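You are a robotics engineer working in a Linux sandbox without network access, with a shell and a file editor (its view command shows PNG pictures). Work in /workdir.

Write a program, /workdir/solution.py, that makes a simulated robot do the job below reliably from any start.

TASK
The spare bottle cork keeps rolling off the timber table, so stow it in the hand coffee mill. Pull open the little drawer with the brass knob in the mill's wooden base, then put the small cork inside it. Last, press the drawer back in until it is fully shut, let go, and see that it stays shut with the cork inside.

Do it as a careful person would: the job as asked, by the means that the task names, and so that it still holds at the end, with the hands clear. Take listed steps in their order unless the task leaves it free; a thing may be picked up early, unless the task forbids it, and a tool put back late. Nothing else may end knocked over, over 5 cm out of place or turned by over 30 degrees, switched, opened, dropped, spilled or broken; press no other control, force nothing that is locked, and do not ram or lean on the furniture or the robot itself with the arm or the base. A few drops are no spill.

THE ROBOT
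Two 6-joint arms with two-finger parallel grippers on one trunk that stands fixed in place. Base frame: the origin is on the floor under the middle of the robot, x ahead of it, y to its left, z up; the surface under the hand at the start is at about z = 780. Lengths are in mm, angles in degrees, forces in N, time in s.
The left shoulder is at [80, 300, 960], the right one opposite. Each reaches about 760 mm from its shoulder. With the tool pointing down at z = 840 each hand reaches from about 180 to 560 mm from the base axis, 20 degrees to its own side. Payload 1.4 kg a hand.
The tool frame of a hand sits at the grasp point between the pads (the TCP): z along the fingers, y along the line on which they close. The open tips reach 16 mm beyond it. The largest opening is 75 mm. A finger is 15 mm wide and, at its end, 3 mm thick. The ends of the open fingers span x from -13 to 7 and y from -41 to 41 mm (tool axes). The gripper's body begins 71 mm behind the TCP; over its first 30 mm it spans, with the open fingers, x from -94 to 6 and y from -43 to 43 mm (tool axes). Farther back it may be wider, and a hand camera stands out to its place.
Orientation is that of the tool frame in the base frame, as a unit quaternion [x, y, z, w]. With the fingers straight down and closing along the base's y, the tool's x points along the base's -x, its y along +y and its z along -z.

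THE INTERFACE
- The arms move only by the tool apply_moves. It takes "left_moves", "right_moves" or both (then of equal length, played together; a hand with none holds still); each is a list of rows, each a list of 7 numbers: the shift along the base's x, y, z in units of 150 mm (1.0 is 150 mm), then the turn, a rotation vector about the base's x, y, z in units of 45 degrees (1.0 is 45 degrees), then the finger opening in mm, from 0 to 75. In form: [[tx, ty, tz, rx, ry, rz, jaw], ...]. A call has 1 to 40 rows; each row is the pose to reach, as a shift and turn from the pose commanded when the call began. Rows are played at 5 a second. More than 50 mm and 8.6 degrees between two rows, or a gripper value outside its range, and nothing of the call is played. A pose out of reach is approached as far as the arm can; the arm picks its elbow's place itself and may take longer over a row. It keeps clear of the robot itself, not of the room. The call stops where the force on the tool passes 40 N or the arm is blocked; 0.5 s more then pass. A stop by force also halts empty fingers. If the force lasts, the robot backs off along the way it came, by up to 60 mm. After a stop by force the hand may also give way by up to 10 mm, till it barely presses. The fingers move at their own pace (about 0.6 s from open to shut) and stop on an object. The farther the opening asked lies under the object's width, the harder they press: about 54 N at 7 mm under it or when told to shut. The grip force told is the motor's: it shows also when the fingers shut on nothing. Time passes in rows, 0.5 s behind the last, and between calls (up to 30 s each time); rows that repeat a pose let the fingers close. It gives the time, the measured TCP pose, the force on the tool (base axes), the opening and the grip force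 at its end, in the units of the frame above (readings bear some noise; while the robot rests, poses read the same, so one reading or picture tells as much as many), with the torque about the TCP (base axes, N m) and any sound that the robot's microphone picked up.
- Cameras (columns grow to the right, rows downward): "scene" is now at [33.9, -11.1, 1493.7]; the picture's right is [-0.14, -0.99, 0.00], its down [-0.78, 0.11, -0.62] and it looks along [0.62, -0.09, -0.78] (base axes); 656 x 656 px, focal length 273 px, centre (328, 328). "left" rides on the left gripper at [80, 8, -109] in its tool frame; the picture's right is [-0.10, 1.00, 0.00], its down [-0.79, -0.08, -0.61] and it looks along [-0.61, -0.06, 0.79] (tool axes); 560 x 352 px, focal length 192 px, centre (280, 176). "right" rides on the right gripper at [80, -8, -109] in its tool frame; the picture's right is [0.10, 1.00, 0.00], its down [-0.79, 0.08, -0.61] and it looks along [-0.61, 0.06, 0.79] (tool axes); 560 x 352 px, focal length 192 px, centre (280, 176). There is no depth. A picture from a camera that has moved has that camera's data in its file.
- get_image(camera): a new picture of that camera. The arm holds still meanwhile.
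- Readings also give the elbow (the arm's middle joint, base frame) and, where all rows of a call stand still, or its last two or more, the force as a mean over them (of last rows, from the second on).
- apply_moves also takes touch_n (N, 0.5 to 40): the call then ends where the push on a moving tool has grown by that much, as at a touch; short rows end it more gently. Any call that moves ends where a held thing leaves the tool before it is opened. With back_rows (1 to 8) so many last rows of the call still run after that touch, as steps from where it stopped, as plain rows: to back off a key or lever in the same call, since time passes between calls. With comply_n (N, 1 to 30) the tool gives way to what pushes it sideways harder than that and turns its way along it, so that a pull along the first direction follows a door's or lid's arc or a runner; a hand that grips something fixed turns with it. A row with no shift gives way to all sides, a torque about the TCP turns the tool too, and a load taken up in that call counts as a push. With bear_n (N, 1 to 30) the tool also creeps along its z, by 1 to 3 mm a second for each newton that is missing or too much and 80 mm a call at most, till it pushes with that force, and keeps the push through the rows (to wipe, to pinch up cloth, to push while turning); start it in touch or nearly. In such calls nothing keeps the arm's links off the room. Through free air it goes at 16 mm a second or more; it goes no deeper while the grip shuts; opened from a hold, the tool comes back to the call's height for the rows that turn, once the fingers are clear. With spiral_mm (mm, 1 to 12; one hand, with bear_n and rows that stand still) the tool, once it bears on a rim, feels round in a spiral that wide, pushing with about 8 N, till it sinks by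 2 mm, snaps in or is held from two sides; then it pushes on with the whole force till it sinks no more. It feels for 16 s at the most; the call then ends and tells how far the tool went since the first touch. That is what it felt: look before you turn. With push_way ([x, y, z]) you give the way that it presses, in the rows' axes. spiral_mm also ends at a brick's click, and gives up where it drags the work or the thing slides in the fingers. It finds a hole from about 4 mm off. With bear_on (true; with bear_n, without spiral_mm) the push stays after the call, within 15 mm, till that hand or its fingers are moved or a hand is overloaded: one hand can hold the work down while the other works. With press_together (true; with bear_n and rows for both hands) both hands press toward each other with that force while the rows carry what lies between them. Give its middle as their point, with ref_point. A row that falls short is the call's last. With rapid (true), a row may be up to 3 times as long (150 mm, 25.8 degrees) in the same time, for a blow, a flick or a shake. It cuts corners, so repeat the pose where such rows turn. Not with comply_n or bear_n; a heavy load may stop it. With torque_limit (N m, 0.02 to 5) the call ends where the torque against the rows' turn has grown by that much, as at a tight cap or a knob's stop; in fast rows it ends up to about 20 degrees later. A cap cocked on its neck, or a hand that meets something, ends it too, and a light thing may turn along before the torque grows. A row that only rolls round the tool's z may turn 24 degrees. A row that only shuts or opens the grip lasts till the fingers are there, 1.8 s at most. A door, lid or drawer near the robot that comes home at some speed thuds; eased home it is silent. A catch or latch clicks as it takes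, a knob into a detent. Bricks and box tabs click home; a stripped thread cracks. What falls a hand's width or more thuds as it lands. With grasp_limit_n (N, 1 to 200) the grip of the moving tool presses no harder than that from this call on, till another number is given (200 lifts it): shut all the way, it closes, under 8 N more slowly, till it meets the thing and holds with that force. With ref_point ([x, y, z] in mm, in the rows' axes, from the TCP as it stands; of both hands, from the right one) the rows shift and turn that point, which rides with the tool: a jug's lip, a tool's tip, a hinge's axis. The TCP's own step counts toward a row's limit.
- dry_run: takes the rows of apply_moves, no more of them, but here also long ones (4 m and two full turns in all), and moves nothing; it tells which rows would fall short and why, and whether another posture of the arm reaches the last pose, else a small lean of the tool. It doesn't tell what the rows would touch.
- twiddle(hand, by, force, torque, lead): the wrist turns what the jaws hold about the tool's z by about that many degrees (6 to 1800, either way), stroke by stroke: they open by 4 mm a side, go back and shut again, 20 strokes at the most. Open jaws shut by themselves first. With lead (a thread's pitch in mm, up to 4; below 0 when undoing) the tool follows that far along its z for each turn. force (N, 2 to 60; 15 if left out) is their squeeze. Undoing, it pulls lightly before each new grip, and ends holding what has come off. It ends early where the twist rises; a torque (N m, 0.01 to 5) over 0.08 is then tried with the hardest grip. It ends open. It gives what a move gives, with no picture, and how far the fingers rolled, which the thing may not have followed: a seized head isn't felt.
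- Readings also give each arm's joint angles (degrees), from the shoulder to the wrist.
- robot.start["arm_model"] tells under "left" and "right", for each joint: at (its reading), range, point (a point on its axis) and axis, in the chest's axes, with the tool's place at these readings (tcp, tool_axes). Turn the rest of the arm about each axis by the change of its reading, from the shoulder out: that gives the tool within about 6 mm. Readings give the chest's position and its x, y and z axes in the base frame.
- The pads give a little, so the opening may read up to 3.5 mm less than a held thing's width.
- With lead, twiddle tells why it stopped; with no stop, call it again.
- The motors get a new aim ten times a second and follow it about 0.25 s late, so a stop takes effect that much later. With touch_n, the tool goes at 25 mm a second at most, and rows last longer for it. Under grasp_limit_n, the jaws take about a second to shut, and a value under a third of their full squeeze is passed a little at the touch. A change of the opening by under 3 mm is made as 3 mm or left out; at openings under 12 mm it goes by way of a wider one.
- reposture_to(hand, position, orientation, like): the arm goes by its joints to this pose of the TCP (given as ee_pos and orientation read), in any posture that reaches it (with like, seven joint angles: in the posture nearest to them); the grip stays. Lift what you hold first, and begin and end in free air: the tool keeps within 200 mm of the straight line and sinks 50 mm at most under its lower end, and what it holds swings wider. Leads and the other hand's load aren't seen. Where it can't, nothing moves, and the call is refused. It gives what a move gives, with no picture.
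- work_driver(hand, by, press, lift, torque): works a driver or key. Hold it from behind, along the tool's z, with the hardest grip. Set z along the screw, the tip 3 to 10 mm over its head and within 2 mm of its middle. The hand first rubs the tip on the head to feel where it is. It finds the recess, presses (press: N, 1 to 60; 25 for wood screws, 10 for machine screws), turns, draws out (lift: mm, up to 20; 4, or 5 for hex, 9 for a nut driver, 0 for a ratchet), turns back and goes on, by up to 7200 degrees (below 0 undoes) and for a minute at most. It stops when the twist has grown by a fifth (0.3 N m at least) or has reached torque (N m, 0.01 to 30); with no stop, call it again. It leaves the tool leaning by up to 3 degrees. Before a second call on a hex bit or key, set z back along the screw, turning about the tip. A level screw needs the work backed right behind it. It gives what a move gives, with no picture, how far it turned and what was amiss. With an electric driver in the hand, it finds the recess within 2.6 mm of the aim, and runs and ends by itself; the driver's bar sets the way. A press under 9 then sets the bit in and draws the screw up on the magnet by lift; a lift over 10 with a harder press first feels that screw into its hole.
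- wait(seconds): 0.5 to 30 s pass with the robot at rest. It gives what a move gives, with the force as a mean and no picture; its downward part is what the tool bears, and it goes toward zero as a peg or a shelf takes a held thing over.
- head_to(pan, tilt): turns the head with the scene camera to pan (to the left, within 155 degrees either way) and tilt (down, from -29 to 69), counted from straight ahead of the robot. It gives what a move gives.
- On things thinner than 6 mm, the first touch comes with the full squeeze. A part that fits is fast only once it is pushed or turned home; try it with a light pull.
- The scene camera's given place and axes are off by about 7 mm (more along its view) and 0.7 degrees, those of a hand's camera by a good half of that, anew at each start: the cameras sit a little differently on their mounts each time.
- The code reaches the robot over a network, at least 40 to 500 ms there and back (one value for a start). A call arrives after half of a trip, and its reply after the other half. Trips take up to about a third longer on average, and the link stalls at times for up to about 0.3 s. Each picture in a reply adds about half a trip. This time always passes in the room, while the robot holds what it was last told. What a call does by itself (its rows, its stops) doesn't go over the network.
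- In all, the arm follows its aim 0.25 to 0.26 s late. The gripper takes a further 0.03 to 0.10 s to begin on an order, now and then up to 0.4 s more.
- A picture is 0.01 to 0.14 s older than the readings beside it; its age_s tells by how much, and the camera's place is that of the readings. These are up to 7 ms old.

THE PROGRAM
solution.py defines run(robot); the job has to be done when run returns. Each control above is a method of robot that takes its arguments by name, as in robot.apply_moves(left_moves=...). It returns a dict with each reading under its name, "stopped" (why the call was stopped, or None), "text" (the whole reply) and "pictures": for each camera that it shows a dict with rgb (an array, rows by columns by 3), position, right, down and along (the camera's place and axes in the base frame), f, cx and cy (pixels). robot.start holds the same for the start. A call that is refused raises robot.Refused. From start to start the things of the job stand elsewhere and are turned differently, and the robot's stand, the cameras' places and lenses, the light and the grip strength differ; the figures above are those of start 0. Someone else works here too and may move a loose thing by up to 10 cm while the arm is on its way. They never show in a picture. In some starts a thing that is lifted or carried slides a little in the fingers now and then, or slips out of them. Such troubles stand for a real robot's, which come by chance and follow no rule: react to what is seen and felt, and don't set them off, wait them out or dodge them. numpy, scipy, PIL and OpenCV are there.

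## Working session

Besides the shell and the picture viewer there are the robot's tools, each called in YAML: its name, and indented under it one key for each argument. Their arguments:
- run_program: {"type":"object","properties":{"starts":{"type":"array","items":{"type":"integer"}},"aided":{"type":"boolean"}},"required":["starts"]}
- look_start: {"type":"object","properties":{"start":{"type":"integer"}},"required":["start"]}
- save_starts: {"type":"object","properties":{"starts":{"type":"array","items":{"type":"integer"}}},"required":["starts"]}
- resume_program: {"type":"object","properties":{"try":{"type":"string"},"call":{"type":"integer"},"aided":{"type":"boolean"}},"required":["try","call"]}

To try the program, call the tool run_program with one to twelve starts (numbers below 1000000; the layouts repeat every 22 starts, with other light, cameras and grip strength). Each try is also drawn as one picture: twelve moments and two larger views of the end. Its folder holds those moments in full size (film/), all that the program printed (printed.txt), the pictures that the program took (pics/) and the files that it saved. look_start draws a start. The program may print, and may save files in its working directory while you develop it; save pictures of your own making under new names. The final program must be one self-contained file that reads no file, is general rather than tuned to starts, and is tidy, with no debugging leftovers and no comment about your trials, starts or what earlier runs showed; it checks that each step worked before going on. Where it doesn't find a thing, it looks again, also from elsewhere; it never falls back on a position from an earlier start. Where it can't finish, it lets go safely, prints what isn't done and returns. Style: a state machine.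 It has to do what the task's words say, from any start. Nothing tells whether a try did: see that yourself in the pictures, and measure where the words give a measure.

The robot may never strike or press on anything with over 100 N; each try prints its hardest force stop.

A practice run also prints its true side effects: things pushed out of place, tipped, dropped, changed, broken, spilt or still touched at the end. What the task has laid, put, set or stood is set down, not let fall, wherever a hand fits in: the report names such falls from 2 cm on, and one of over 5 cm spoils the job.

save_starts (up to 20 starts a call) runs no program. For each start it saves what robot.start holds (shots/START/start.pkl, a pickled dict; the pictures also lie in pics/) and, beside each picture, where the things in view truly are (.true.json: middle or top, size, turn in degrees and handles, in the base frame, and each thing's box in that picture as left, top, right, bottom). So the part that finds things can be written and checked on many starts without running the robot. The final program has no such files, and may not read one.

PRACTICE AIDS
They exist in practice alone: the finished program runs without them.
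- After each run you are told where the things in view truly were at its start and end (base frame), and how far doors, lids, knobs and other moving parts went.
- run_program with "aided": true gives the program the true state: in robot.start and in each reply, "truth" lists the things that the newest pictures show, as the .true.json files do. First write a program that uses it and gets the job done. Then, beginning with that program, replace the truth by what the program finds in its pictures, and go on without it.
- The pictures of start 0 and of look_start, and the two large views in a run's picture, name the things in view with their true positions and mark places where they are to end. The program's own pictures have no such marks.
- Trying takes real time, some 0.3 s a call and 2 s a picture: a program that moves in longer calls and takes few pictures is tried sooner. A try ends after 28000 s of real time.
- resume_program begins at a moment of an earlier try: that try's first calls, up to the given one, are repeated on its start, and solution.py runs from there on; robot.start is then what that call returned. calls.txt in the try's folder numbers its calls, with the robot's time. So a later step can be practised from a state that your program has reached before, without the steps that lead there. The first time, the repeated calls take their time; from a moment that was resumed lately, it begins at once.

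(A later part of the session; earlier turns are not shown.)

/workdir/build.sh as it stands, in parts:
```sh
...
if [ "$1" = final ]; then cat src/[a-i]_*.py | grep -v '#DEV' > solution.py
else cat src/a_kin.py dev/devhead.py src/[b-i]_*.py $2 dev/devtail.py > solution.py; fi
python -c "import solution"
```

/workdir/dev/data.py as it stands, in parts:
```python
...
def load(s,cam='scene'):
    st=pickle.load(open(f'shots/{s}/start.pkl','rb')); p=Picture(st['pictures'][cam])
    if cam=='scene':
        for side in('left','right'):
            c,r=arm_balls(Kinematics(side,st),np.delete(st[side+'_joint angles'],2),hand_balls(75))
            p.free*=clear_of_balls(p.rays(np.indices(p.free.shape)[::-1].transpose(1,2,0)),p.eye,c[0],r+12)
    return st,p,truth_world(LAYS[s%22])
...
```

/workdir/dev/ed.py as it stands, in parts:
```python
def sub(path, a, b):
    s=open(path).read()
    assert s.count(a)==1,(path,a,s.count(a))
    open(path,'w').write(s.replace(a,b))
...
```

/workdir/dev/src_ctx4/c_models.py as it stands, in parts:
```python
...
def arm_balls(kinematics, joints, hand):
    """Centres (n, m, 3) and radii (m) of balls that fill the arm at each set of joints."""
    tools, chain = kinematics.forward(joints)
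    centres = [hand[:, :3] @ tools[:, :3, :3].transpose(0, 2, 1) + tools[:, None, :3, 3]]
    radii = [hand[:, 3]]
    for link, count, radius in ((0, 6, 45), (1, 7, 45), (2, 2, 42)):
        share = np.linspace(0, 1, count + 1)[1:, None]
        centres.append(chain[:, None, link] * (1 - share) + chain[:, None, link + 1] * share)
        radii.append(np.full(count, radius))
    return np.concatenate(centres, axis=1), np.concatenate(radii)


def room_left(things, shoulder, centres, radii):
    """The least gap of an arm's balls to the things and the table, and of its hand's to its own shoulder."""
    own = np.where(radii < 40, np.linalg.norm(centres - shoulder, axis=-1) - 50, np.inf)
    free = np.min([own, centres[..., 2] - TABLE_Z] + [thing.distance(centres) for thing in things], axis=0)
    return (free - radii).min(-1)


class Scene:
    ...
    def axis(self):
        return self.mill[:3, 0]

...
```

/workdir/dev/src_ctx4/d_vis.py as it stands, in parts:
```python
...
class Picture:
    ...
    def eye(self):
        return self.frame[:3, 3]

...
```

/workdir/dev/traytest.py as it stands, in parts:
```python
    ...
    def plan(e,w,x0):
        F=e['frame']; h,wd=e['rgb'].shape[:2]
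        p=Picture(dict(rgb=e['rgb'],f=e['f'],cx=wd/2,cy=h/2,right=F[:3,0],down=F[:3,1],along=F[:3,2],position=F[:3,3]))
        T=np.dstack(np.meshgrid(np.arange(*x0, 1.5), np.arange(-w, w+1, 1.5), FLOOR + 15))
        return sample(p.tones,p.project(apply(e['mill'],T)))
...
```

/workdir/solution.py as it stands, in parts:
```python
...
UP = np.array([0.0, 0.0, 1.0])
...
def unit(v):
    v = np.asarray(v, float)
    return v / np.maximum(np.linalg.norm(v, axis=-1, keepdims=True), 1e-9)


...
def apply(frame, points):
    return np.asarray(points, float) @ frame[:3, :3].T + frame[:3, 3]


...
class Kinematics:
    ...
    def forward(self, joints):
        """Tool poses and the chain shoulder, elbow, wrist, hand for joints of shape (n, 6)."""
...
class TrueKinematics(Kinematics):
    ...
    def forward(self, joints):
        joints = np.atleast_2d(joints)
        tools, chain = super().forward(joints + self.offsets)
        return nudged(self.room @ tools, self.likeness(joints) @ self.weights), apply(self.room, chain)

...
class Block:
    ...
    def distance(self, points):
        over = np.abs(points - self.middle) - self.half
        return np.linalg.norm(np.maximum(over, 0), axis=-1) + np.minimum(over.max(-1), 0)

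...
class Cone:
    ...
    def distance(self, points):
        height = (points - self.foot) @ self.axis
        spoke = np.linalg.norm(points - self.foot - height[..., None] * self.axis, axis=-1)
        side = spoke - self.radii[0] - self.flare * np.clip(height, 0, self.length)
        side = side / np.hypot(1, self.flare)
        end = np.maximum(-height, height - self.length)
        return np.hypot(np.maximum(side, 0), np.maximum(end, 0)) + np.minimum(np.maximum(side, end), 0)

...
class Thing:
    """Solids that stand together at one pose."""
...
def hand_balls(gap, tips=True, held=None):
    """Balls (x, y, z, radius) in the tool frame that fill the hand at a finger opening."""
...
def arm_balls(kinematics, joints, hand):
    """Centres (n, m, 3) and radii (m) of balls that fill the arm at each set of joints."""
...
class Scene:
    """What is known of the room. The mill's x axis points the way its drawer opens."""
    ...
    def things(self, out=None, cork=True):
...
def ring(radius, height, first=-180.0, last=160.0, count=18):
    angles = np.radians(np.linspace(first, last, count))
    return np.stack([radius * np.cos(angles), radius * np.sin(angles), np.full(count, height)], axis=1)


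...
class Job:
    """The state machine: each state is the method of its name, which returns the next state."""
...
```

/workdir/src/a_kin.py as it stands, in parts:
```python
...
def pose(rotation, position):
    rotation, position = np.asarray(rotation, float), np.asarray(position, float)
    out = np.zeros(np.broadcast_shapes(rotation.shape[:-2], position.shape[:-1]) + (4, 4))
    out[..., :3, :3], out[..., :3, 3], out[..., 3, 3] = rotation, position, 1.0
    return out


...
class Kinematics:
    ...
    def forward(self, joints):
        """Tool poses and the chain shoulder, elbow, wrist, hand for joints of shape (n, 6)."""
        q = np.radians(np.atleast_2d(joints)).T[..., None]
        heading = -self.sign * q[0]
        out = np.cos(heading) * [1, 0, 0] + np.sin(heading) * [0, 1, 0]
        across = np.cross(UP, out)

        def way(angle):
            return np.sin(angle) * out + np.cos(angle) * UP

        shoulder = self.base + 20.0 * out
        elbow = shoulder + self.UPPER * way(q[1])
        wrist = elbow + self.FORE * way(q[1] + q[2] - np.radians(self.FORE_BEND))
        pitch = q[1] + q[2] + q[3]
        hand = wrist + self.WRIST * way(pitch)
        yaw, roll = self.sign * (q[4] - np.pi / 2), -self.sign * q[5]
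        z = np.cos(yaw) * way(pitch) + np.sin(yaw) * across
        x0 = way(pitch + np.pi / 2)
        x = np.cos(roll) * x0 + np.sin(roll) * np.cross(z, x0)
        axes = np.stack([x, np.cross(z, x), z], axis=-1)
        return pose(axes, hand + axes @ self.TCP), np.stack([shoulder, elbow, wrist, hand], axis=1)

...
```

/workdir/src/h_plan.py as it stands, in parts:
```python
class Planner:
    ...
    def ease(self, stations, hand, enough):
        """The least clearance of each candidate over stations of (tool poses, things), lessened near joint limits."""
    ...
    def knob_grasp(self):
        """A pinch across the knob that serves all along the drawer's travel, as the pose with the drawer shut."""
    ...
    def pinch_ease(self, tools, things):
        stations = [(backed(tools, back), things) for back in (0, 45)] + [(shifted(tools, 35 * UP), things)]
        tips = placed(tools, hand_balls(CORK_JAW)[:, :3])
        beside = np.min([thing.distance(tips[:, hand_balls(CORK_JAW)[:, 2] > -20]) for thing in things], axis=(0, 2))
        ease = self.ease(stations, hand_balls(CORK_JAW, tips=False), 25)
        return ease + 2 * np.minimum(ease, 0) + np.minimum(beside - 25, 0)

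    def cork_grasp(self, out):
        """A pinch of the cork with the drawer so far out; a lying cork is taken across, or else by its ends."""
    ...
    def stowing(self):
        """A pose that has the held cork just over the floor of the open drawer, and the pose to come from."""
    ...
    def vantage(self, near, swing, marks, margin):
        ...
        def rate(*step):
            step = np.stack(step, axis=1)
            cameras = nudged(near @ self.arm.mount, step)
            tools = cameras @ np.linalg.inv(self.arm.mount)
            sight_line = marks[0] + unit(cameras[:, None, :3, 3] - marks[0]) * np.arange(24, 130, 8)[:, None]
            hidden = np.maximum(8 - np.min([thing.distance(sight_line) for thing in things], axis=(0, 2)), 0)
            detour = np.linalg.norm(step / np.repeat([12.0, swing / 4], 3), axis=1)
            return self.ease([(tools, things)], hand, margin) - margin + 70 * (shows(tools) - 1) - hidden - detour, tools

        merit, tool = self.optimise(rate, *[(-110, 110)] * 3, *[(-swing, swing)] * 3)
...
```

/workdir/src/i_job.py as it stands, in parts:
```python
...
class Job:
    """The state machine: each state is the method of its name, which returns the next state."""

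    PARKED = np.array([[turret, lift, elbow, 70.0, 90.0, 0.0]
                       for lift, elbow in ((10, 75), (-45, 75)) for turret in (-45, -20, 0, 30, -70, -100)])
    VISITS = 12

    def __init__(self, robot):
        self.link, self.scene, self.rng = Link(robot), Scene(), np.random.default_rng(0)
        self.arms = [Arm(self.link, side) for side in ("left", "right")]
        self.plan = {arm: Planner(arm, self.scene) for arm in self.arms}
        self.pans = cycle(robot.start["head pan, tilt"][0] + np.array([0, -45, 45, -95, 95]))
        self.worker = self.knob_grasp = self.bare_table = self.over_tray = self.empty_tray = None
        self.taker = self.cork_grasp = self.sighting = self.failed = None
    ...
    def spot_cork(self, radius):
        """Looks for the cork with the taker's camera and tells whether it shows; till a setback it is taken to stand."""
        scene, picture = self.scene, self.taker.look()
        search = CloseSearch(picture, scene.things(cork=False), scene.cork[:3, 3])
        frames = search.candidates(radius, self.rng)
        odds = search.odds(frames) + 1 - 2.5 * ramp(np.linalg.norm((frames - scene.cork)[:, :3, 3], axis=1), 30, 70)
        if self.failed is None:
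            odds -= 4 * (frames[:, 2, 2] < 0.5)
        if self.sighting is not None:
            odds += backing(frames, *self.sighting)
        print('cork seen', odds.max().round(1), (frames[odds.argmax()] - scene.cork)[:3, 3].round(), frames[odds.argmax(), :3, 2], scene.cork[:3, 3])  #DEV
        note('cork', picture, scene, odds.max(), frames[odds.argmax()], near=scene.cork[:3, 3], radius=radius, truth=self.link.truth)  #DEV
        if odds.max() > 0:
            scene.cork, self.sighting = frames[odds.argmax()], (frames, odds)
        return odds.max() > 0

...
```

```bash
cd /workdir && head -22 runs/018_start76/trace.txt | cut -c1-160; cat dev/moves.py; python dev/moves.py 018_start76 10 30 | cut -c1-260; echo; sed -n 1,62p runs/018_start58/trace.txt | cut -c1-170
```

```text
left mount 0.7875327540410776 [  80.2    9.1 -107.6]
right mount 0.6927609670988882 [  81.2   -6.1 -112.2]
== RAISE_ARMS 0.0 1
== SURVEY 14.4 1
posture left [-45.  10.  75.  70.  90.   0.] 828 0
   route room 65.0 65.0 65.0
posture right [-20. -45.  75.  70.  90.   0.] 828 111
   route room 65.0 53.0 53.0
posture left [-45.  10.  75.  70.  90.   0.] 111 0
posture right [30. 10. 75. 70. 90.  0.] 111 71
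   route room 63.0 63.0 65.0
STOPPED out of reach
survey: the right arm was stopped: out of reach
== RECOVER 24.3 1
== CHOOSE 24.3 1
== RAISE_ARMS 24.3 1
STOPPED out of reach
raise_arms: the right arm was stopped: out of reach
== RECOVER 32.7 1
== CHOOSE 32.7 1
== RAISE_ARMS 32.7 1
STOPPED out of reach
import sys,pickle,glob,numpy as np
np.set_printoptions(precision=1,suppress=True,linewidth=200)
L=[e for e in pickle.load(open(glob.glob('runs/'+sys.argv[1])[0]+'/log.pkl','rb')) if e['kind']=='move']
a,b=map(float,sys.argv[2:4])
for e in L:
    r=e['read']
    if a<=r['time_s']<=b:
        s=e['side']; print(r['time_s'],s[0],e['aim'],e['joints']-e['aim'],r[s+'_wrist_force'],r[s+'_finger_gap'],r.get('sound',''))
        if len(sys.argv)>4: print('     ',[l for l in r['text'].split('\n') if not l.startswith(('left_','right_','chest','head','time'))])
12.4 r [ -1.3 -34.2 117.3  58.6  89.1 -16.9] [ 0.4 -0.5  0.8 -0.7  0.3  0.2] [-1.7, -1.1, -4.6] 74.9 
14.4 r [-1.1 10.9 74.5 70.4 90.4  0.3] [ 0.  -0.6  0.4 -0.2 -0.3 -0.3] [-6.9, 0.7, -6.1] 74.9 
18.7 l [-45.2   9.1  75.5  69.6  89.6   0. ] [-0.   0.4 -0.2  0.1  0.2  0. ] [0.7, -0.6, 0.0] 74.9 
22.3 r [-20.2 -45.9  75.3  69.7  89.7  -0.2] [180.6  25.1   3.2 133.1   0.6 180. ] [-0.2, 0.0, 4.6] 74.9 
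24.3 r [149.2 -16.1  77.5 187.2  86.4 159.8] [0. 0. 0. 0. 0. 0.] [0.5, -0.9, 1.1] 74.9 
25.3 l [-45.2  10.9  74.5  70.4  90.4  -0.3] [ 0.1 -0.4  0.2 -0.1  0.   0.3] [-2.8, -1.4, -1.9] 74.9 

left mount 0.8144223866404539 [  80.4   10.  -108.9]
right mount 0.8727005566526961 [  83.2   -0.8 -109.1]
== RAISE_ARMS 0.0 1
== SURVEY 10.1 1
posture left [-45.  10.  75.  70.  90.   0.] 909 0
   route room 65.0 65.0 65.0
posture right [-45.  10.  75.  70.  90.   0.] 909 0
   route room 65.0 65.0 65.0
posture left [-45.  10.  75.  70.  90.   0.] 884 0
posture right [-45.  10.  75.  70.  90.   0.] 884 0
mill [632.8 248.3 780. ] [  0.   0. -90.]
clutter [(2, np.float64(19.0), [727.0, -58.0], 175), (2, np.float64(170.0), [393.0, 245.0], -88), (2, np.float64(80.0), [538.0, -153.0], -108), (2, np.float64(80.0), [426
cork candidates [(0.62, [572.0, 128.0], 1), (0.31, [536.0, 128.0], 0), (0.28, [641.0, -7.0], 0)]
   plan left knob_grasp 19.8 [51.8 21.2  1.  -0.6] [ 27.5  60.   71.9   8.1 131.2 -68.7]
   plan right knob_grasp 16.9 [49.5 22.7 -0.8 -0.5] [ 37.4  79.4  34.4  13.3  96.8 112.6]
== CHOOSE 21.8 6
== SIGHT_CORK 21.8 6
   plan left cork_grasp 2.4 [-72.3  69. ] [ 16.5  65.2  44.   58.7  72.8 -54. ]
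   plan left vantage -7.7 [-62.3 -10.1  67.   74.9 -24.9 -17.4] [ 33.   25.7 104.5 -14.9 151.3 -65.1]
   route room 65.0 53.0 57.0
drawer out 0.5 0.5331606979553792 0.6136456624022066
fix 0.62 [-3.6 -1.8  0.1  0.4 -1.3  0.6]
   plan left vantage -1.7 [-16.2 -11.4   4.5  -7.2   0.5 -11.8] [ 14.4  47.6  56.9  66.8  61.8 -66.7]
   route room 52.0 33.0 46.0
cork seen 5.2 [  4. -13.  -9.] [0. 0. 1.] [571.7 128.3 795. ]
   plan left cork_grasp 12.3 [17.9 46.7] [ 25.4  49.5  83.8  13.  117.   35. ]
== PICK_CORK 42.1 11
   route room 46.0 16.0 16.0
cork seen 4.5 [ 3. 12.  8.] [0. 0. 1.] [575.9 115.6 785.7]
cork seen 10.6 [-2. -0.  0.] [0. 0. 1.] [578.5 127.6 793.9]
   line err [-0.8  1.  -0.5  0.4  0.1 -0.4]
== CHOOSE 60.0 12
== SET_CORK_DOWN 60.0 12
   plan left set_down 23.5 [ 524.5   80.2 -103.4] [ 14.2  45.6  86.1  31.4  48.  -64.1]
   route room 32.0 25.0 25.0
   line err [ 0.2  0.3  0.6 -0.1 -0.2 -0.1]
set_cork_down: the left arm was held back
== RECOVER 77.3 14
== CHOOSE 77.3 14
== SIGHT_CORK 77.3 14
   plan left cork_grasp 26.6 [-91.6  60. ] [ 18.4  49.8  74.2  46.5  60.  -70.1]
   plan left vantage 0.5 [-0.7 -1.5  1.3 -0.5 -0.9  0.1] [ 14.   42.7  71.   58.   59.1 -74.8]
   route room 12.0 12.0 42.0
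STOPPED stopped in row 2 (left hand): the arm was blocked; the commanded pose is now the measured one
sight_cork: the left arm was stopped: stopped in row 2 (left hand): the arm was blocked; the commanded pose is now the measured one
== RECOVER 80.1 15
== CHOOSE 80.1 15
== SEEK_CORK 80.1 15
posture left [-45.  10.  75.  70.  90.   0.] 884 0
   route room 9.0 9.0 65.0
posture right [-45.  10.  75.  70.  90.   0.] 884 0
clutter [(2, np.float64(19.0), [727.0, -58.0], 175), (2, np.float64(170.0), [393.0, 245.0], -88), (2, np.float64(80.0), [538.0, -153.0], -108), (2, np.float64(80.0), [426
cork candidates [(0.46, [509.0, 107.0], 1), (0.27, [635.0, -16.0], 0), (0.25, [257.0, 368.0], 1)]
== CHOOSE 92.5 17
== SIGHT_CORK 92.5 17
   plan left cork_grasp 26.0 [-87.7  60. ] [ 17.1  48.9  75.8  44.4  60.5 -67.2]
   plan left vantage 0.1 [ 0.6  0.2  0.3 -0.2 -0.   0. ] [ 12.6  42.3  71.8  57.3  59.5 -72.2]
   route room 65.0 31.0 37.0
cork seen 4.9 [ -5. -14.  -7.] [0. 0. 1.] [508.7 107.3 795. ]
   plan left cork_grasp 26.0 [-91.6  60. ] [ 18.7  50.6  74.3  45.3  60.  -69.7]
   plan left cork_grasp 25.6 [10.2 60.2] [ 28.   42.9  89.8  23.7 106.7  34.9]
== OPEN_DRAWER 101.6 20
```

```bash
cd /workdir && python dev/moves.py 018_start58 56 90 t | cut -c1-330; python - <<'E'
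import pickle,numpy as np
np.set_printoptions(precision=1,suppress=True,linewidth=200)
L=[e for e in pickle.load(open('runs/018_start58/log.pkl','rb')) if e['kind']=='move']
for e in L:
    r=e['read']
    if 56<r['time_s']<90: print(r['time_s'],e['tool'][:3,3],e['tool'][:3,2]*10,r['left_ee_pos'],r['left_joint angles'])
E
```

```text
57.9 l [ 24.3  46.6  85.9  12.4 115.8  33.4] [-0.2  0.9 -0.7  0.5  0.3  0.6] [1.1, -0.5, -1.1] 18.4 
      ["left joints allow a turn about the tool's z of: [150.0, -80.0]"]
60.0 l [ 24.3  43.   82.3  19.2 115.8  33.7] [-0.2  1.  -0.2  0.2  0.2  0.2] [2.2, 0.1, -3.5] 18.4 
      ["left joints allow a turn about the tool's z of: [150.0, -80.0]"]
67.6 l [ 14.1  43.5  84.5  36.9  47.6 -64.4] [ 0.  -0.3 -0.7  0.7  0.4  0.7] [-6.7, 0.1, 0.0] 18.4 
      ["left joints allow a turn about the tool's z of: [50.0, -190.0]"]
69.4 l [ 14.4  45.9  86.3  32.   47.6 -64.4] [-0.1 -0.8 -0.7  0.6  0.5  0.5] [0.1, -0.2, 1.7] 18.4 
      ["left joints allow a turn about the tool's z of: [50.0, -190.0]"]
71.3 l [ 14.1  46.8  86.8  30.5  47.6 -64.4] [ 0.1 -0.9 -0.9  0.6  0.4  0.6] [-0.1, -0.1, 1.8] 18.4 
      ["left joints allow a turn about the tool's z of: [50.0, -190.0]"]
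73.1 l [ 14.1  46.8  86.8  30.5  47.6 -64.4] [ 0.1 -0.8 -1.   0.5  0.3  0.6] [-0.2, -0.1, 1.7] 55.1 
      ["left joints allow a turn about the tool's z of: [50.0, -190.0]"]
76.1 l [  9.   39.   84.4  42.9  46.3 -70.8] [2.  2.2 0.4 2.3 0.2 0.5] [-0.6, -4.2, -3.7] 55.1 
      ["left joints allow a turn about the tool's z of: [40.0, -190.0]", 'the left forearm leant on something, up to 10 N']
77.3 l [ 11.   41.2  84.8  45.2  46.5 -70.3] [ 0.2  0.1 -0.3  1.1 -0.1  0.3] [1.4, -0.4, 1.0] 55.1 
      ["left joints allow a turn about the tool's z of: [40.0, -190.0]", 'the left forearm leant on something, up to 6 N']
80.1 l [ 11.3  41.8  82.8  50.   46.6 -70.6] [0. 0. 0. 0. 0. 0.] [2.0, -0.7, -0.1] 55.1 
      ["left joints allow a turn about the tool's z of: [40.0, -190.0]", 'the left forearm leant on something, up to 24 N', 'stops so far: 1', 'stopped in row 2 (left hand): the arm was blocked; the commanded pose is now the measured one']
87.5 l [  0.7  18.2  60.5  47.9  75.1 -57.4] [-0.2  0.7  1.7 -2.3  0.1 -0.8] [5.6, -1.6, 1.4] 55.1 
      ["left joints allow a turn about the tool's z of: [60.0, -180.0]", 'the left forearm leant on something, up to 7 N', 'stops so far: 1']
57.9 [572.2 124.7 803.1] [ 6.5  2.1 -7.3] [572.1, 126.6, 802.7] [24.1, 47.5, 0.0, 85.1, 12.9, 116.1, 34.0]
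60.0 [573.4 124.  840.8] [ 6.5  2.1 -7.3] [573.1, 126.0, 840.4] [24.1, 44.1, 0.0, 81.9, 19.6, 116.1, 34.0]
67.6 [499.  103.9 828.3] [ 0.3 -6.8 -7.3] [498.7, 105.0, 831.6] [14.1, 43.2, 0.0, 83.9, 37.5, 48.0, -63.6]
69.4 [503.4 101.3 808.6] [ 0.5 -6.8 -7.3] [503.1, 102.4, 811.8] [14.3, 45.2, 0.0, 85.5, 32.5, 48.0, -63.9]
71.3 [504.5 101.5 801.3] [ 0.5 -6.9 -7.3] [504.3, 102.7, 804.5] [14.2, 46.0, 0.0, 85.9, 31.1, 48.0, -63.8]
73.1 [505.3 101.5 801.2] [ 0.5 -6.9 -7.3] [505.1, 102.7, 804.4] [14.2, 46.0, 0.0, 85.9, 30.9, 48.0, -63.8]
76.1 [482.8 130.6 837. ] [-0.2 -6.8 -7.3] [482.5, 131.3, 840.6] [11.0, 41.1, 0.0, 84.9, 45.1, 46.4, -70.2]
77.3 [479.2 129.6 837.3] [-0.4 -6.8 -7.3] [478.9, 130.3, 840.9] [11.2, 41.2, 0.0, 84.6, 46.1, 46.4, -69.8]
80.1 [473.5 130.4 839.5] [-0.7 -6.7 -7.4] [473.2, 131.0, 843.2] [11.4, 41.7, 0.0, 83.0, 49.7, 46.6, -70.6]
87.5 [ 582.8  287.7 1141.7] [ 7.8 -2.5 -5.8] [580.2, 289.1, 1142.3] [0.5, 18.9, 0.0, 62.1, 45.6, 75.2, -58.2]
```

```bash
cd /workdir && cat > dev/t.py <<'E'
import sys,pickle,glob; sys.path.insert(0,'.')
from solution import *
import solution,builtins; P=builtins.print
class R: start=pickle.load(open('shots/14/start.pkl','rb'))
j=Job(R)
L=pickle.load(open('runs/018_start58/log.pkl','rb'))
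e=[e for e in L if e['kind']=='cork'][0]
sc=Scene(); sc.mill=e['mill']; sc.clutter=[Thing(getattr(solution,n),f) for n,f in e['clutter']]
names=['stand']+[n for n,f in e['clutter']]+['mill','controls']
for m in L:
    if m['kind']=='move' and 72<m['read']['time_s']<82:
        c,r=arm_balls(j.arms[0].motors,m['joints'],hand_balls(55))
        P(m['read']['time_s'])
        for n,t in zip(names,sc.things()):
            d=t.distance(c[0])-r; k=np.argsort(d)[:3]
            if d[k[0]]<60: P('  ',n,t.frame[:3,3],[(int(i),int(r[i]),round(d[i]),c[0,i].round().tolist()) for i in k])
# all contact reports
for d in sorted(glob.glob('runs/01[4-9]*')):
    try: L=pickle.load(open(d+'/log.pkl','rb'))
    except: continue
    for m in L:
        if m['kind']=='move':
            x=[l for l in m['read']['text'].split('\n') if not l.startswith(('left_','right_','chest','head','time','left joints','right joints','stops so'))]
            if x and '018_start76' not in d: P(d,m['read']['time_s'],str(x)[:150])
E
python dev/t.py | grep -v mount | head -70; ls runs/018_start58/film
```

```text
73.1
   stand [0. 0. 0.] [(54, 45, 53, [110.0, 287.0, 991.0]), (55, 45, 83, [141.0, 280.0, 1021.0]), (56, 45, 114, [171.0, 272.0, 1052.0])]
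   JUG [392.6 245.4 780. ] [(1, 24, 26, [493.0, 249.0, 828.0]), (0, 22, 30, [494.0, 236.0, 825.0]), (68, 42, 30, [500.0, 189.0, 954.0])]
   mill [632.8 248.3 780. ] [(17, 19, 32, [530.0, 158.0, 873.0]), (35, 13, 34, [543.0, 144.0, 856.0]), (0, 22, 45, [494.0, 236.0, 825.0])]
76.1
   stand [0. 0. 0.] [(54, 45, 55, [108.0, 291.0, 993.0]), (55, 45, 88, [136.0, 285.0, 1026.0]), (56, 45, 122, [165.0, 279.0, 1059.0])]
   JUG [392.6 245.4 780. ] [(0, 22, 14, [477.0, 265.0, 863.0]), (1, 24, 16, [476.0, 278.0, 866.0]), (15, 19, 22, [458.0, 182.0, 912.0])]
   mill [632.8 248.3 780. ] [(35, 13, 42, [525.0, 171.0, 890.0]), (68, 42, 43, [490.0, 216.0, 991.0]), (67, 42, 45, [485.0, 217.0, 1027.0])]
77.3
   stand [0. 0. 0.] [(54, 45, 55, [108.0, 290.0, 993.0]), (55, 45, 88, [136.0, 285.0, 1026.0]), (56, 45, 121, [165.0, 279.0, 1059.0])]
   JUG [392.6 245.4 780. ] [(0, 22, 11, [474.0, 264.0, 864.0]), (1, 24, 12, [473.0, 277.0, 866.0]), (15, 19, 21, [455.0, 181.0, 913.0])]
   mill [632.8 248.3 780. ] [(68, 42, 44, [490.0, 215.0, 991.0]), (35, 13, 44, [522.0, 170.0, 889.0]), (67, 42, 45, [485.0, 216.0, 1027.0])]
80.1
   stand [0. 0. 0.] [(54, 45, 55, [108.0, 290.0, 993.0]), (55, 45, 88, [137.0, 284.0, 1026.0]), (56, 45, 121, [166.0, 279.0, 1059.0])]
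   JUG [392.6 245.4 780. ] [(0, 22, 8, [470.0, 264.0, 868.0]), (1, 24, 10, [470.0, 277.0, 871.0]), (15, 19, 19, [453.0, 181.0, 917.0])]
   mill [632.8 248.3 780. ] [(68, 42, 43, [490.0, 214.0, 994.0]), (67, 42, 45, [487.0, 214.0, 1030.0]), (35, 13, 48, [519.0, 170.0, 891.0])]
runs/014_start11 173.3 ['heard: thud']
runs/014_start16 176.9 ['heard: thud']
runs/014_start18 160.1 ['heard: thud']
runs/014_start19 179.3 ['heard: thud']
runs/014_start21 160.2 ['heard: thud']
runs/014_start22 170.4 ['heard: thud']
runs/014_start32 10.0 ["right hand out of reach, approached as far as the arm can: row 1 (row 1: the arm would meet the robot's body; short by 4.0 mm and 0.0 degrees)"]
runs/014_start32 11.4 ["right hand out of reach, approached as far as the arm can: row 3 (row 3: the arm would meet the robot's body; short by 28.0 mm and 0.0 degrees)"]
runs/014_start32 13.7 ["right hand out of reach, approached as far as the arm can: row 1 (row 1: the arm would meet the robot's body; short by 16.0 mm and 1.0 degrees)"]
runs/014_start32 14.8 ["right hand out of reach, approached as far as the arm can: row 1 (row 1: the arm would meet the robot's body; short by 29.0 mm and 0.0 degrees)"]
runs/014_start7 143.4 ['heard: thud']
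runs/015_start10 476.4 ['heard: thud']
runs/015_start14 166.9 ['heard: thud']
runs/015_start18 115.6 ['heard: thud']
runs/015_start18 292.1 ['heard: thud']
runs/015_start21 113.9 ['heard: thud']
runs/015_start21 162.2 ['heard: thud']
runs/015_start5 416.8 ['the left forearm leant on something, up to 5 N']
runs/015_start5 418.4 ['the left forearm leant on something, up to 17 N']
runs/015_start5 441.1 ['heard: thud']
runs/015_start5 540.2 ['heard: thud']
runs/015_start9 114.0 ['heard: thud']
runs/016_start14 147.0 ['heard: thud']
runs/016_start20 148.4 ['heard: thud']
runs/016_start20 198.6 ['heard: thud']
runs/016_start20 524.8 ['heard: thud']
runs/017_start44 160.5 ['heard: thud']
runs/017_start54 210.4 ['heard: thud']
runs/017_start67 219.7 ['heard: thud']
runs/018_start55 145.2 ['heard: thud']
runs/018_start56 236.0 ['heard: thud']
runs/018_start57 178.8 ['heard: thud']
runs/018_start58 76.1 ['the left forearm leant on something, up to 10 N']
runs/018_start58 77.3 ['the left forearm leant on something, up to 6 N']
runs/018_start58 80.1 ['the left forearm leant on something, up to 24 N', 'stopped in row 2 (left hand): the arm was blocked; the commanded pose is now the measured one']
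runs/018_start58 87.5 ['the left forearm leant on something, up to 7 N']
runs/018_start59 208.8 ['heard: thud']
runs/018_start60 174.2 ['heard: thud']
runs/018_start61 157.4 ['heard: thud']
runs/018_start62 176.0 ['heard: thud']
00_0s.png
01_18s.png
02_35s.png
03_54s.png
04_73s.png
05_93s.png
06_115s.png
07_137s.png
08_169s.png
09_204s.png
10_240s.png
11_269s.png
```

View /workdir/runs/018_start58/film.png

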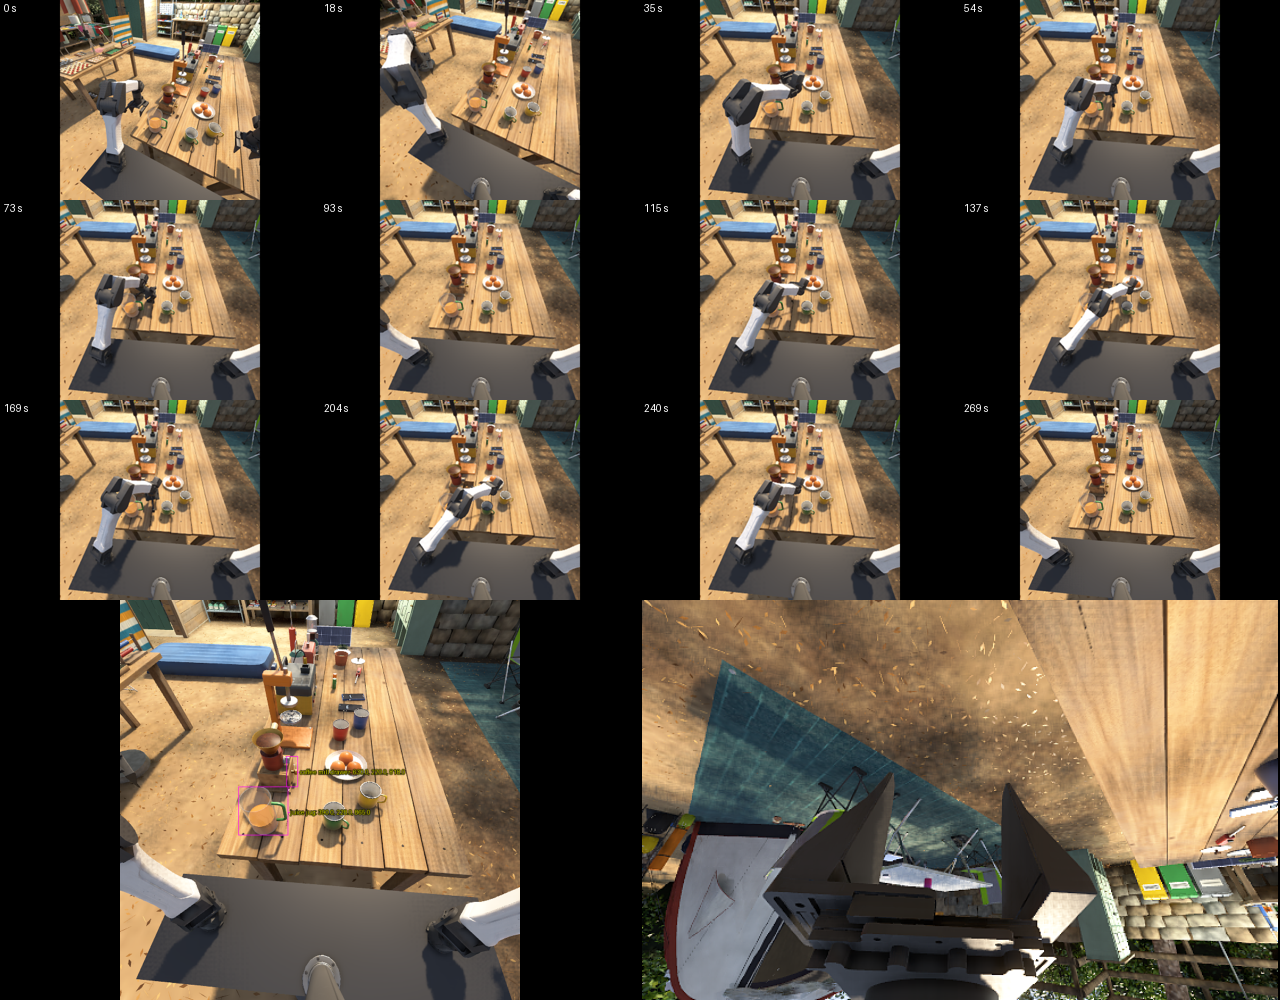

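```bash
cd /workdir && cat > dev/t.py <<'E'
import sys,pickle,glob; sys.path.insert(0,'.')
from solution import *
import solution,builtins; P=builtins.print
class R: start=pickle.load(open('shots/14/start.pkl','rb'))
j=Job(R)
rows=[]
for d in sorted(glob.glob('runs/01[2-9]*')):
    try: L=pickle.load(open(d+'/log.pkl','rb')); e=[e for e in L if e['kind']=='cork'][0]
    except: continue
    rim=apply(e['mill'],np.vstack([ring(56.5,223.5,count=180,last=178),ring(41,194,count=180,last=178)]))
    for m in L:
        if m['kind']!='move': continue
        arm=j.arms[m['side']=='right']; q=m['joints']
        T,ch=arm.motors.forward(q); ch=apply(m['tool']@np.linalg.inv(T[0]),ch[0])
        a=unit(ch[3]-ch[2]); ac=unit(np.cross(UP,(ch[2]-arm.motors.base)*[1,1,0])); up=np.cross(a,ac)
        loc=(rim-ch[3])@np.stack([a,up,ac],1)
        dist=np.linalg.norm(loc-[0,58,0],axis=1); k=dist.argmin()
        rows.append((dist[k],d[5:],m['read']['time_s'],loc[k],'leant' in m['read']['text']))
rows.sort(key=lambda r:r[0])
for r in rows[:30]+[r for r in rows[30:] if r[4]]: P(round(r[0]),*r[1:])
E
python dev/t.py | grep -v mount; python - <<'E'
import cv2,numpy as np
ims=[cv2.imread('/workdir/runs/018_start58/film/'+n) for n in ('00_0s.png','04_73s.png','02_35s.png')]
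print(ims[0].shape)
s=ims[0].shape[0]/656
cr=[cv2.resize(im[int(y*s):int((y+170)*s),int(x*s):int((x+170)*s)],(520,520),interpolation=cv2.INTER_CUBIC) for im,(x,y) in zip(ims,((150,230),(200,210),(230,200)))]
cv2.imwrite('/workdir/dev/m1.png',np.hstack(cr))
E
```

```text
39 015_start5 416.8 [21.7 80.9 22.1] True
43 018_start58 76.1 [ 0.5 91.  27.7] True
44 018_start58 77.3 [-0.7 91.3 29.2] True
45 018_start58 80.1 [-1.8 90.3 30.7] True
47 017_start47 68.6 [28.5 79.2 30.2] False
50 015_start5 418.4 [-22.8  89.1  31.3] True
52 015_start14 281.1 [-2.1 80.7 46.2] False
53 015_start5 413.7 [47.4 74.  19. ] False
54 015_start5 434.1 [-2.8 89.2 44.1] False
56 018_start58 67.6 [ 1.7 88.2 47.5] False
57 015_start14 282.3 [-18.1  81.4  49.2] False
57 015_start14 38.8 [ 5.3 45.4 55.7] False
57 015_start14 294.7 [14.6 81.8 50.2] False
58 015_start14 37.4 [22.2 45.  51.8] False
58 016_start14 37.9 [ 3.2 45.9 57. ] False
58 015_start5 420.7 [-30.3  90.7  37.7] False
59 015_start5 353.9 [39.9 80.1 37.6] False
59 015_start14 274.3 [ 42.4  81.7 -33.7] False
59 015_start5 422.9 [-29.3  90.8  39.7] False
59 015_start5 424.2 [-29.2  90.8  39.8] False
59 015_start5 425.4 [-29.2  90.8  39.8] False
59 015_start5 426.6 [-29.2  90.8  39.8] False
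59 015_start5 427.8 [-29.2  90.8  39.8] False
59 015_start5 429.0 [-29.2  90.8  39.8] False
60 016_start14 36.5 [23.1 43.  53.8] False
60 018_start53 121.1 [47.5 92.5 14.7] False
61 015_start5 39.2 [44.1 79.5 35.4] False
61 015_start14 290.7 [-37.9  77.5  43.1] False
61 015_start14 292.3 [-38.1  77.2  43.2] False
61 018_start53 122.5 [48.7 92.  14.8] False
317 018_start58 87.5 [ 248.6 -136.8  -27.5] True
(400, 640, 3)
```

View /workdir/dev/m1.png

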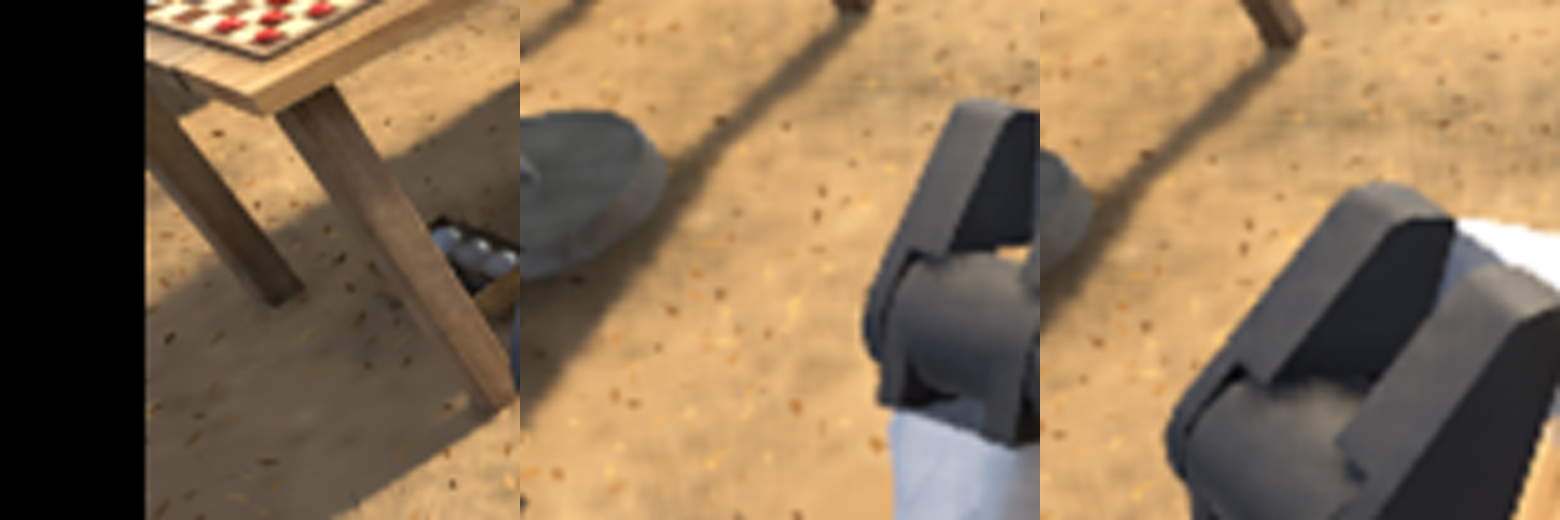

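```bash
cd /workdir && ls dev; cp solution.py dev/sol_before.py; python - <<'E'
import sys; sys.path.insert(0,'dev')
from ed import *
J='src/i_job.py'
sub(J,'''    PARKED = np.array([[turret, lift, elbow, 70.0, 90.0, 0.0]
                       for lift, elbow in ((10, 75), (-45, 75)) for turret in (-45, -20, 0, 30, -70, -100)])
''','''    PARKED = np.array([[turret, 10.0, 75.0, 70.0, 90.0, 0.0] for turret in (-45, -20, 0, 30, -70, -100)])
''')
K='src/a_kin.py'
sub(K,'"""Tool poses and the chain shoulder, elbow, wrist, hand for joints of shape (n, 6)."""','"""Tool poses and the chain shoulder, elbow, wrist, hand, yaw motor for joints of shape (n, 6)."""')
sub(K,'np.stack([shoulder, elbow, wrist, hand], axis=1)','np.stack([shoulder, elbow, wrist, hand, hand - 68.0 * x0], axis=1)')
M='src/c_models.py'
sub(M,'((0, 6, 45), (1, 7, 45), (2, 2, 42))','((0, 6, 45), (1, 7, 45), (2, 2, 42), (3, 2, 37))')
sub(M,'''    """The least gap of an arm's balls to the things and the table, and of its hand's to its own shoulder."""
    own = np.where(radii < 40, np.linalg.norm(centres - shoulder, axis=-1) - 50, np.inf)
''','''    """The least gap of an arm's balls to the things and the table, and of its hand's to its own turret's axis."""
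    own = np.where(radii < 40, np.linalg.norm((centres - shoulder)[..., :2], axis=-1) - 40, np.inf)
''')
H='src/h_plan.py'
sub(H,'for back in (0, 45)] + [(shifted','for back in (0, 30, 60)] + [(shifted')
sub(H,'''            return self.ease([(tools, things)], hand, margin) - margin + 70 * (shows(tools) - 1) - hidden - detour, tools
''','''            cramped = margin - self.ease([(tools, things)], hand, margin)
            return 70 * (shows(tools) - 1) - cramped - hidden - detour, tools
''')
sub(J,'''        """Looks for the cork with the taker's camera and tells whether it shows; till a setback it is taken to stand."""''','''        """Tells whether the cork shows to the taker's camera; till a setback it is more likely to stand than lie."""''')
E
./build.sh dev; grep -l 'set_down\|stowing' dev/*.py
```

```text
X.pkl
ba.py
ba2.py
brief.sh
cache_0.pkl
cache_100001.pkl
cache_1001.pkl
cache_11.pkl
cache_111.pkl
cache_12.pkl
cache_13.pkl
cache_14.pkl
cache_15.pkl
cache_16.pkl
cache_17.pkl
cache_18.pkl
cache_19.pkl
cache_2.pkl
cache_20.pkl
cache_200.pkl
cache_201.pkl
cache_202.pkl
cache_203.pkl
cache_204.pkl
cache_205.pkl
cache_206.pkl
cache_207.pkl
cache_209.pkl
cache_21.pkl
cache_210.pkl
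cache_211.pkl
cache_212.pkl
cache_213.pkl
cache_214.pkl
cache_215.pkl
cache_216.pkl
cache_217.pkl
cache_218.pkl
cache_219.pkl
cache_22.pkl
cache_25.pkl
cache_26.pkl
cache_27.pkl
cache_28.pkl
cache_29.pkl
cache_3.pkl
cache_30.pkl
cache_31.pkl
cache_33.pkl
cache_34.pkl
cache_35.pkl
cache_36.pkl
cache_37.pkl
cache_38.pkl
cache_39.pkl
cache_4.pkl
cache_40.pkl
cache_41.pkl
cache_42.pkl
cache_43.pkl
cache_45.pkl
cache_46.pkl
cache_5.pkl
cache_500003.pkl
cache_6.pkl
cache_67.pkl
cache_7.pkl
cache_8.pkl
cache_9.pkl
cf.py
cf2.py
cf3.py
cg.py
cg2.py
ch.py
corks.py
corkset.pkl
data.py
devhead.py
devtail.py
ed.py
ends.sh
errs.pkl
f_find_old.py
fing.py
geo.py
kin.py
lay.py
layouts.pkl
lst.py
m1.png
m2.png
mkset.py
mont.py
moves.py
pick.py
pool.pkl
show.py
src_ctx4
t.py
t1.py
t10.py
t11.py
t12.py
t13.py
t14.py
t15.py
t2.py
t3.py
t30.py
t31.py
t32.py
t33.py
t4.py
t5.py
t6.py
t7.py
t8.py
t9.py
tmp.py
trays.py
traytest.py
truthw.py
vis0.py
vis1.py
world0.py
x1.py
x2.py
x3.py
xbase.py
xplan.py
zoom.py
dev/sol_before.py
dev/trays.py
dev/x2.py
dev/x3.py
```

```bash
cd /workdir && cat > dev/plans.py <<'E'
import sys,pickle,glob,importlib,builtins; sys.path[:0]=['.','dev']
S=importlib.import_module(sys.argv[1]); S.print=lambda *a,**k:None
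import numpy as np
class R: start=pickle.load(open('shots/14/start.pkl','rb'))
j=S.Job(R); logs={}
for d in sorted(glob.glob('runs/01[1-9]*')):
    try: e=[e for e in pickle.load(open(d+'/log.pkl','rb')) if e['kind']=='cork'][1]
    except: continue
    logs[int(d.split('start')[1])%22]=e
for k,e in sorted(logs.items()):
    sc=j.scene; sc.mill=e['mill']; sc.clutter=[S.Thing(getattr(S,n),f) for n,f in e['clutter']]; sc.out=0
    c=np.array(e['cork']); c=c[:3,3] if c.ndim==2 else c
    sc.cork=S.pose(np.eye(3),[c[0],c[1],795])
    w=j.arms[k==10]; o=j.arms[k!=10]
    kn,j.knob_grasp=j.plan[w].knob_grasp()
    g0=j.plan[w].cork_grasp(0); g1=j.plan[w].cork_grasp(85); g2=j.plan[o].cork_grasp(85)
    g=max(g0,g1,key=lambda x:x[0]); w.held=np.linalg.inv(g[1])@sc.cork; sc.out=85
    j.link.readings=dict(R.start,**{w.side+'_finger_gap':18.5})
    st=j.plan[w].stowing()[0]; w.held=None
    print('%2d knob %3.0f cork %4.0f %4.0f other %4.0f stow %3.0f'%(k,kn,g0[0],g1[0],g2[0],st))
E
(python dev/plans.py sol_before > dev/o1.txt &  python dev/plans.py solution > dev/o2.txt; wait); paste dev/o1.txt dev/o2.txt
```

```text
 0 knob  10 cork   23   23 other   25 stow   2	 0 knob  10 cork   23   23 other   25 stow   2
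 1 knob  20 cork   26    5 other    5 stow   3	 1 knob  20 cork   26    5 other    5 stow   3Traceback (most recent call last):
  File "/workdir/dev/plans.py", line 13, in <module>
    sc.cork=S.pose(np.eye(3),[c[0],c[1],795])
                              ~^^^
IndexError: too many indices for array: array is 0-dimensional, but 1 were indexed
Traceback (most recent call last):
  File "/workdir/dev/plans.py", line 13, in <module>
    sc.cork=S.pose(np.eye(3),[c[0],c[1],795])
                              ~^^^
IndexError: too many indices for array: array is 0-dimensional, but 1 were indexed
```

```bash
cd /workdir && sed -i "s/if e\['kind'\]=='cork'\]\[1\]/if e['kind']=='cork' and e['cork'] is not None][1]/" dev/plans.py && (python dev/plans.py sol_before > dev/o1.txt &  python dev/plans.py solution > dev/o2.txt; wait); paste dev/o1.txt dev/o2.txt
```

```text
 0 knob  10 cork   23   23 other   25 stow   2	 0 knob  10 cork   23   23 other   25 stow   2
 1 knob  20 cork   26    5 other    5 stow   3	 1 knob  20 cork   26    5 other    5 stow   3
 3 knob  20 cork    8    8 other    3 stow   3	 3 knob  20 cork    8    8 other    3 stow   3
 4 knob  16 cork   10   10 other   21 stow   3	 4 knob  16 cork    8    8 other   19 stow   3
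 5 knob  13 cork   26   20 other   17 stow   3	 5 knob  13 cork   26   20 other   17 stow   3
 6 knob  20 cork -706 -706 other   17 stow   3	 6 knob  20 cork -706 -706 other   17 stow   3
 7 knob  20 cork   26   24 other   23 stow   3	 7 knob  20 cork   26   22 other   22 stow   3
 8 knob  20 cork   23   23 other   25 stow   3	 8 knob  20 cork   23   23 other   25 stow   3
 9 knob   8 cork   26   26 other   27 stow   2	 9 knob   8 cork   26   26 other   27 stow   2
10 knob  20 cork   27   25 other -700 stow   3	10 knob  20 cork   27   25 other -700 stow   3
11 knob  20 cork   12   13 other   19 stow   3	11 knob  20 cork   12   12 other   19 stow   3
12 knob  20 cork   26   26 other   27 stow   3	12 knob  20 cork   26   26 other   27 stow   3
13 knob  20 cork   25   24 other   21 stow   3	13 knob  20 cork   24   24 other   21 stow   3
14 knob  20 cork   -1  -10 other  -77 stow   3	14 knob  20 cork   -1  -11 other  -77 stow   3
15 knob  20 cork -707 -707 other    3 stow   2	15 knob  20 cork -707 -707 other    3 stow   2
16 knob  20 cork   26  -31 other  -31 stow   3	16 knob  20 cork   26  -31 other  -31 stow   3
17 knob  20 cork   27   26 other   26 stow   3	17 knob  20 cork   27   26 other   26 stow   3
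18 knob  19 cork   27   25 other   26 stow   2	18 knob  19 cork   27   25 other   26 stow   2
19 knob  20 cork   27   15 other   21 stow   2	19 knob  20 cork   27   14 other   21 stow   2
20 knob  20 cork   27   18 other    9 stow   2	20 knob  20 cork   27   18 other    9 stow   2
21 knob  20 cork   27   27 other   26 stow   3	21 knob  20 cork   27   27 other   26 stow   3
```

```bash
cd /workdir && python -c "
b=[1000,2500,10000,40000,123000,250000,500100,777000,900000,999000]
print([x-x%22+k for x,k in zip(b,[10,14,19,20,21,2,3,14,10,15])])"
```

```text
[1000, 2500, 10007, 40016, 123001, 249988, 500085, 777010, 900008, 999013]
```

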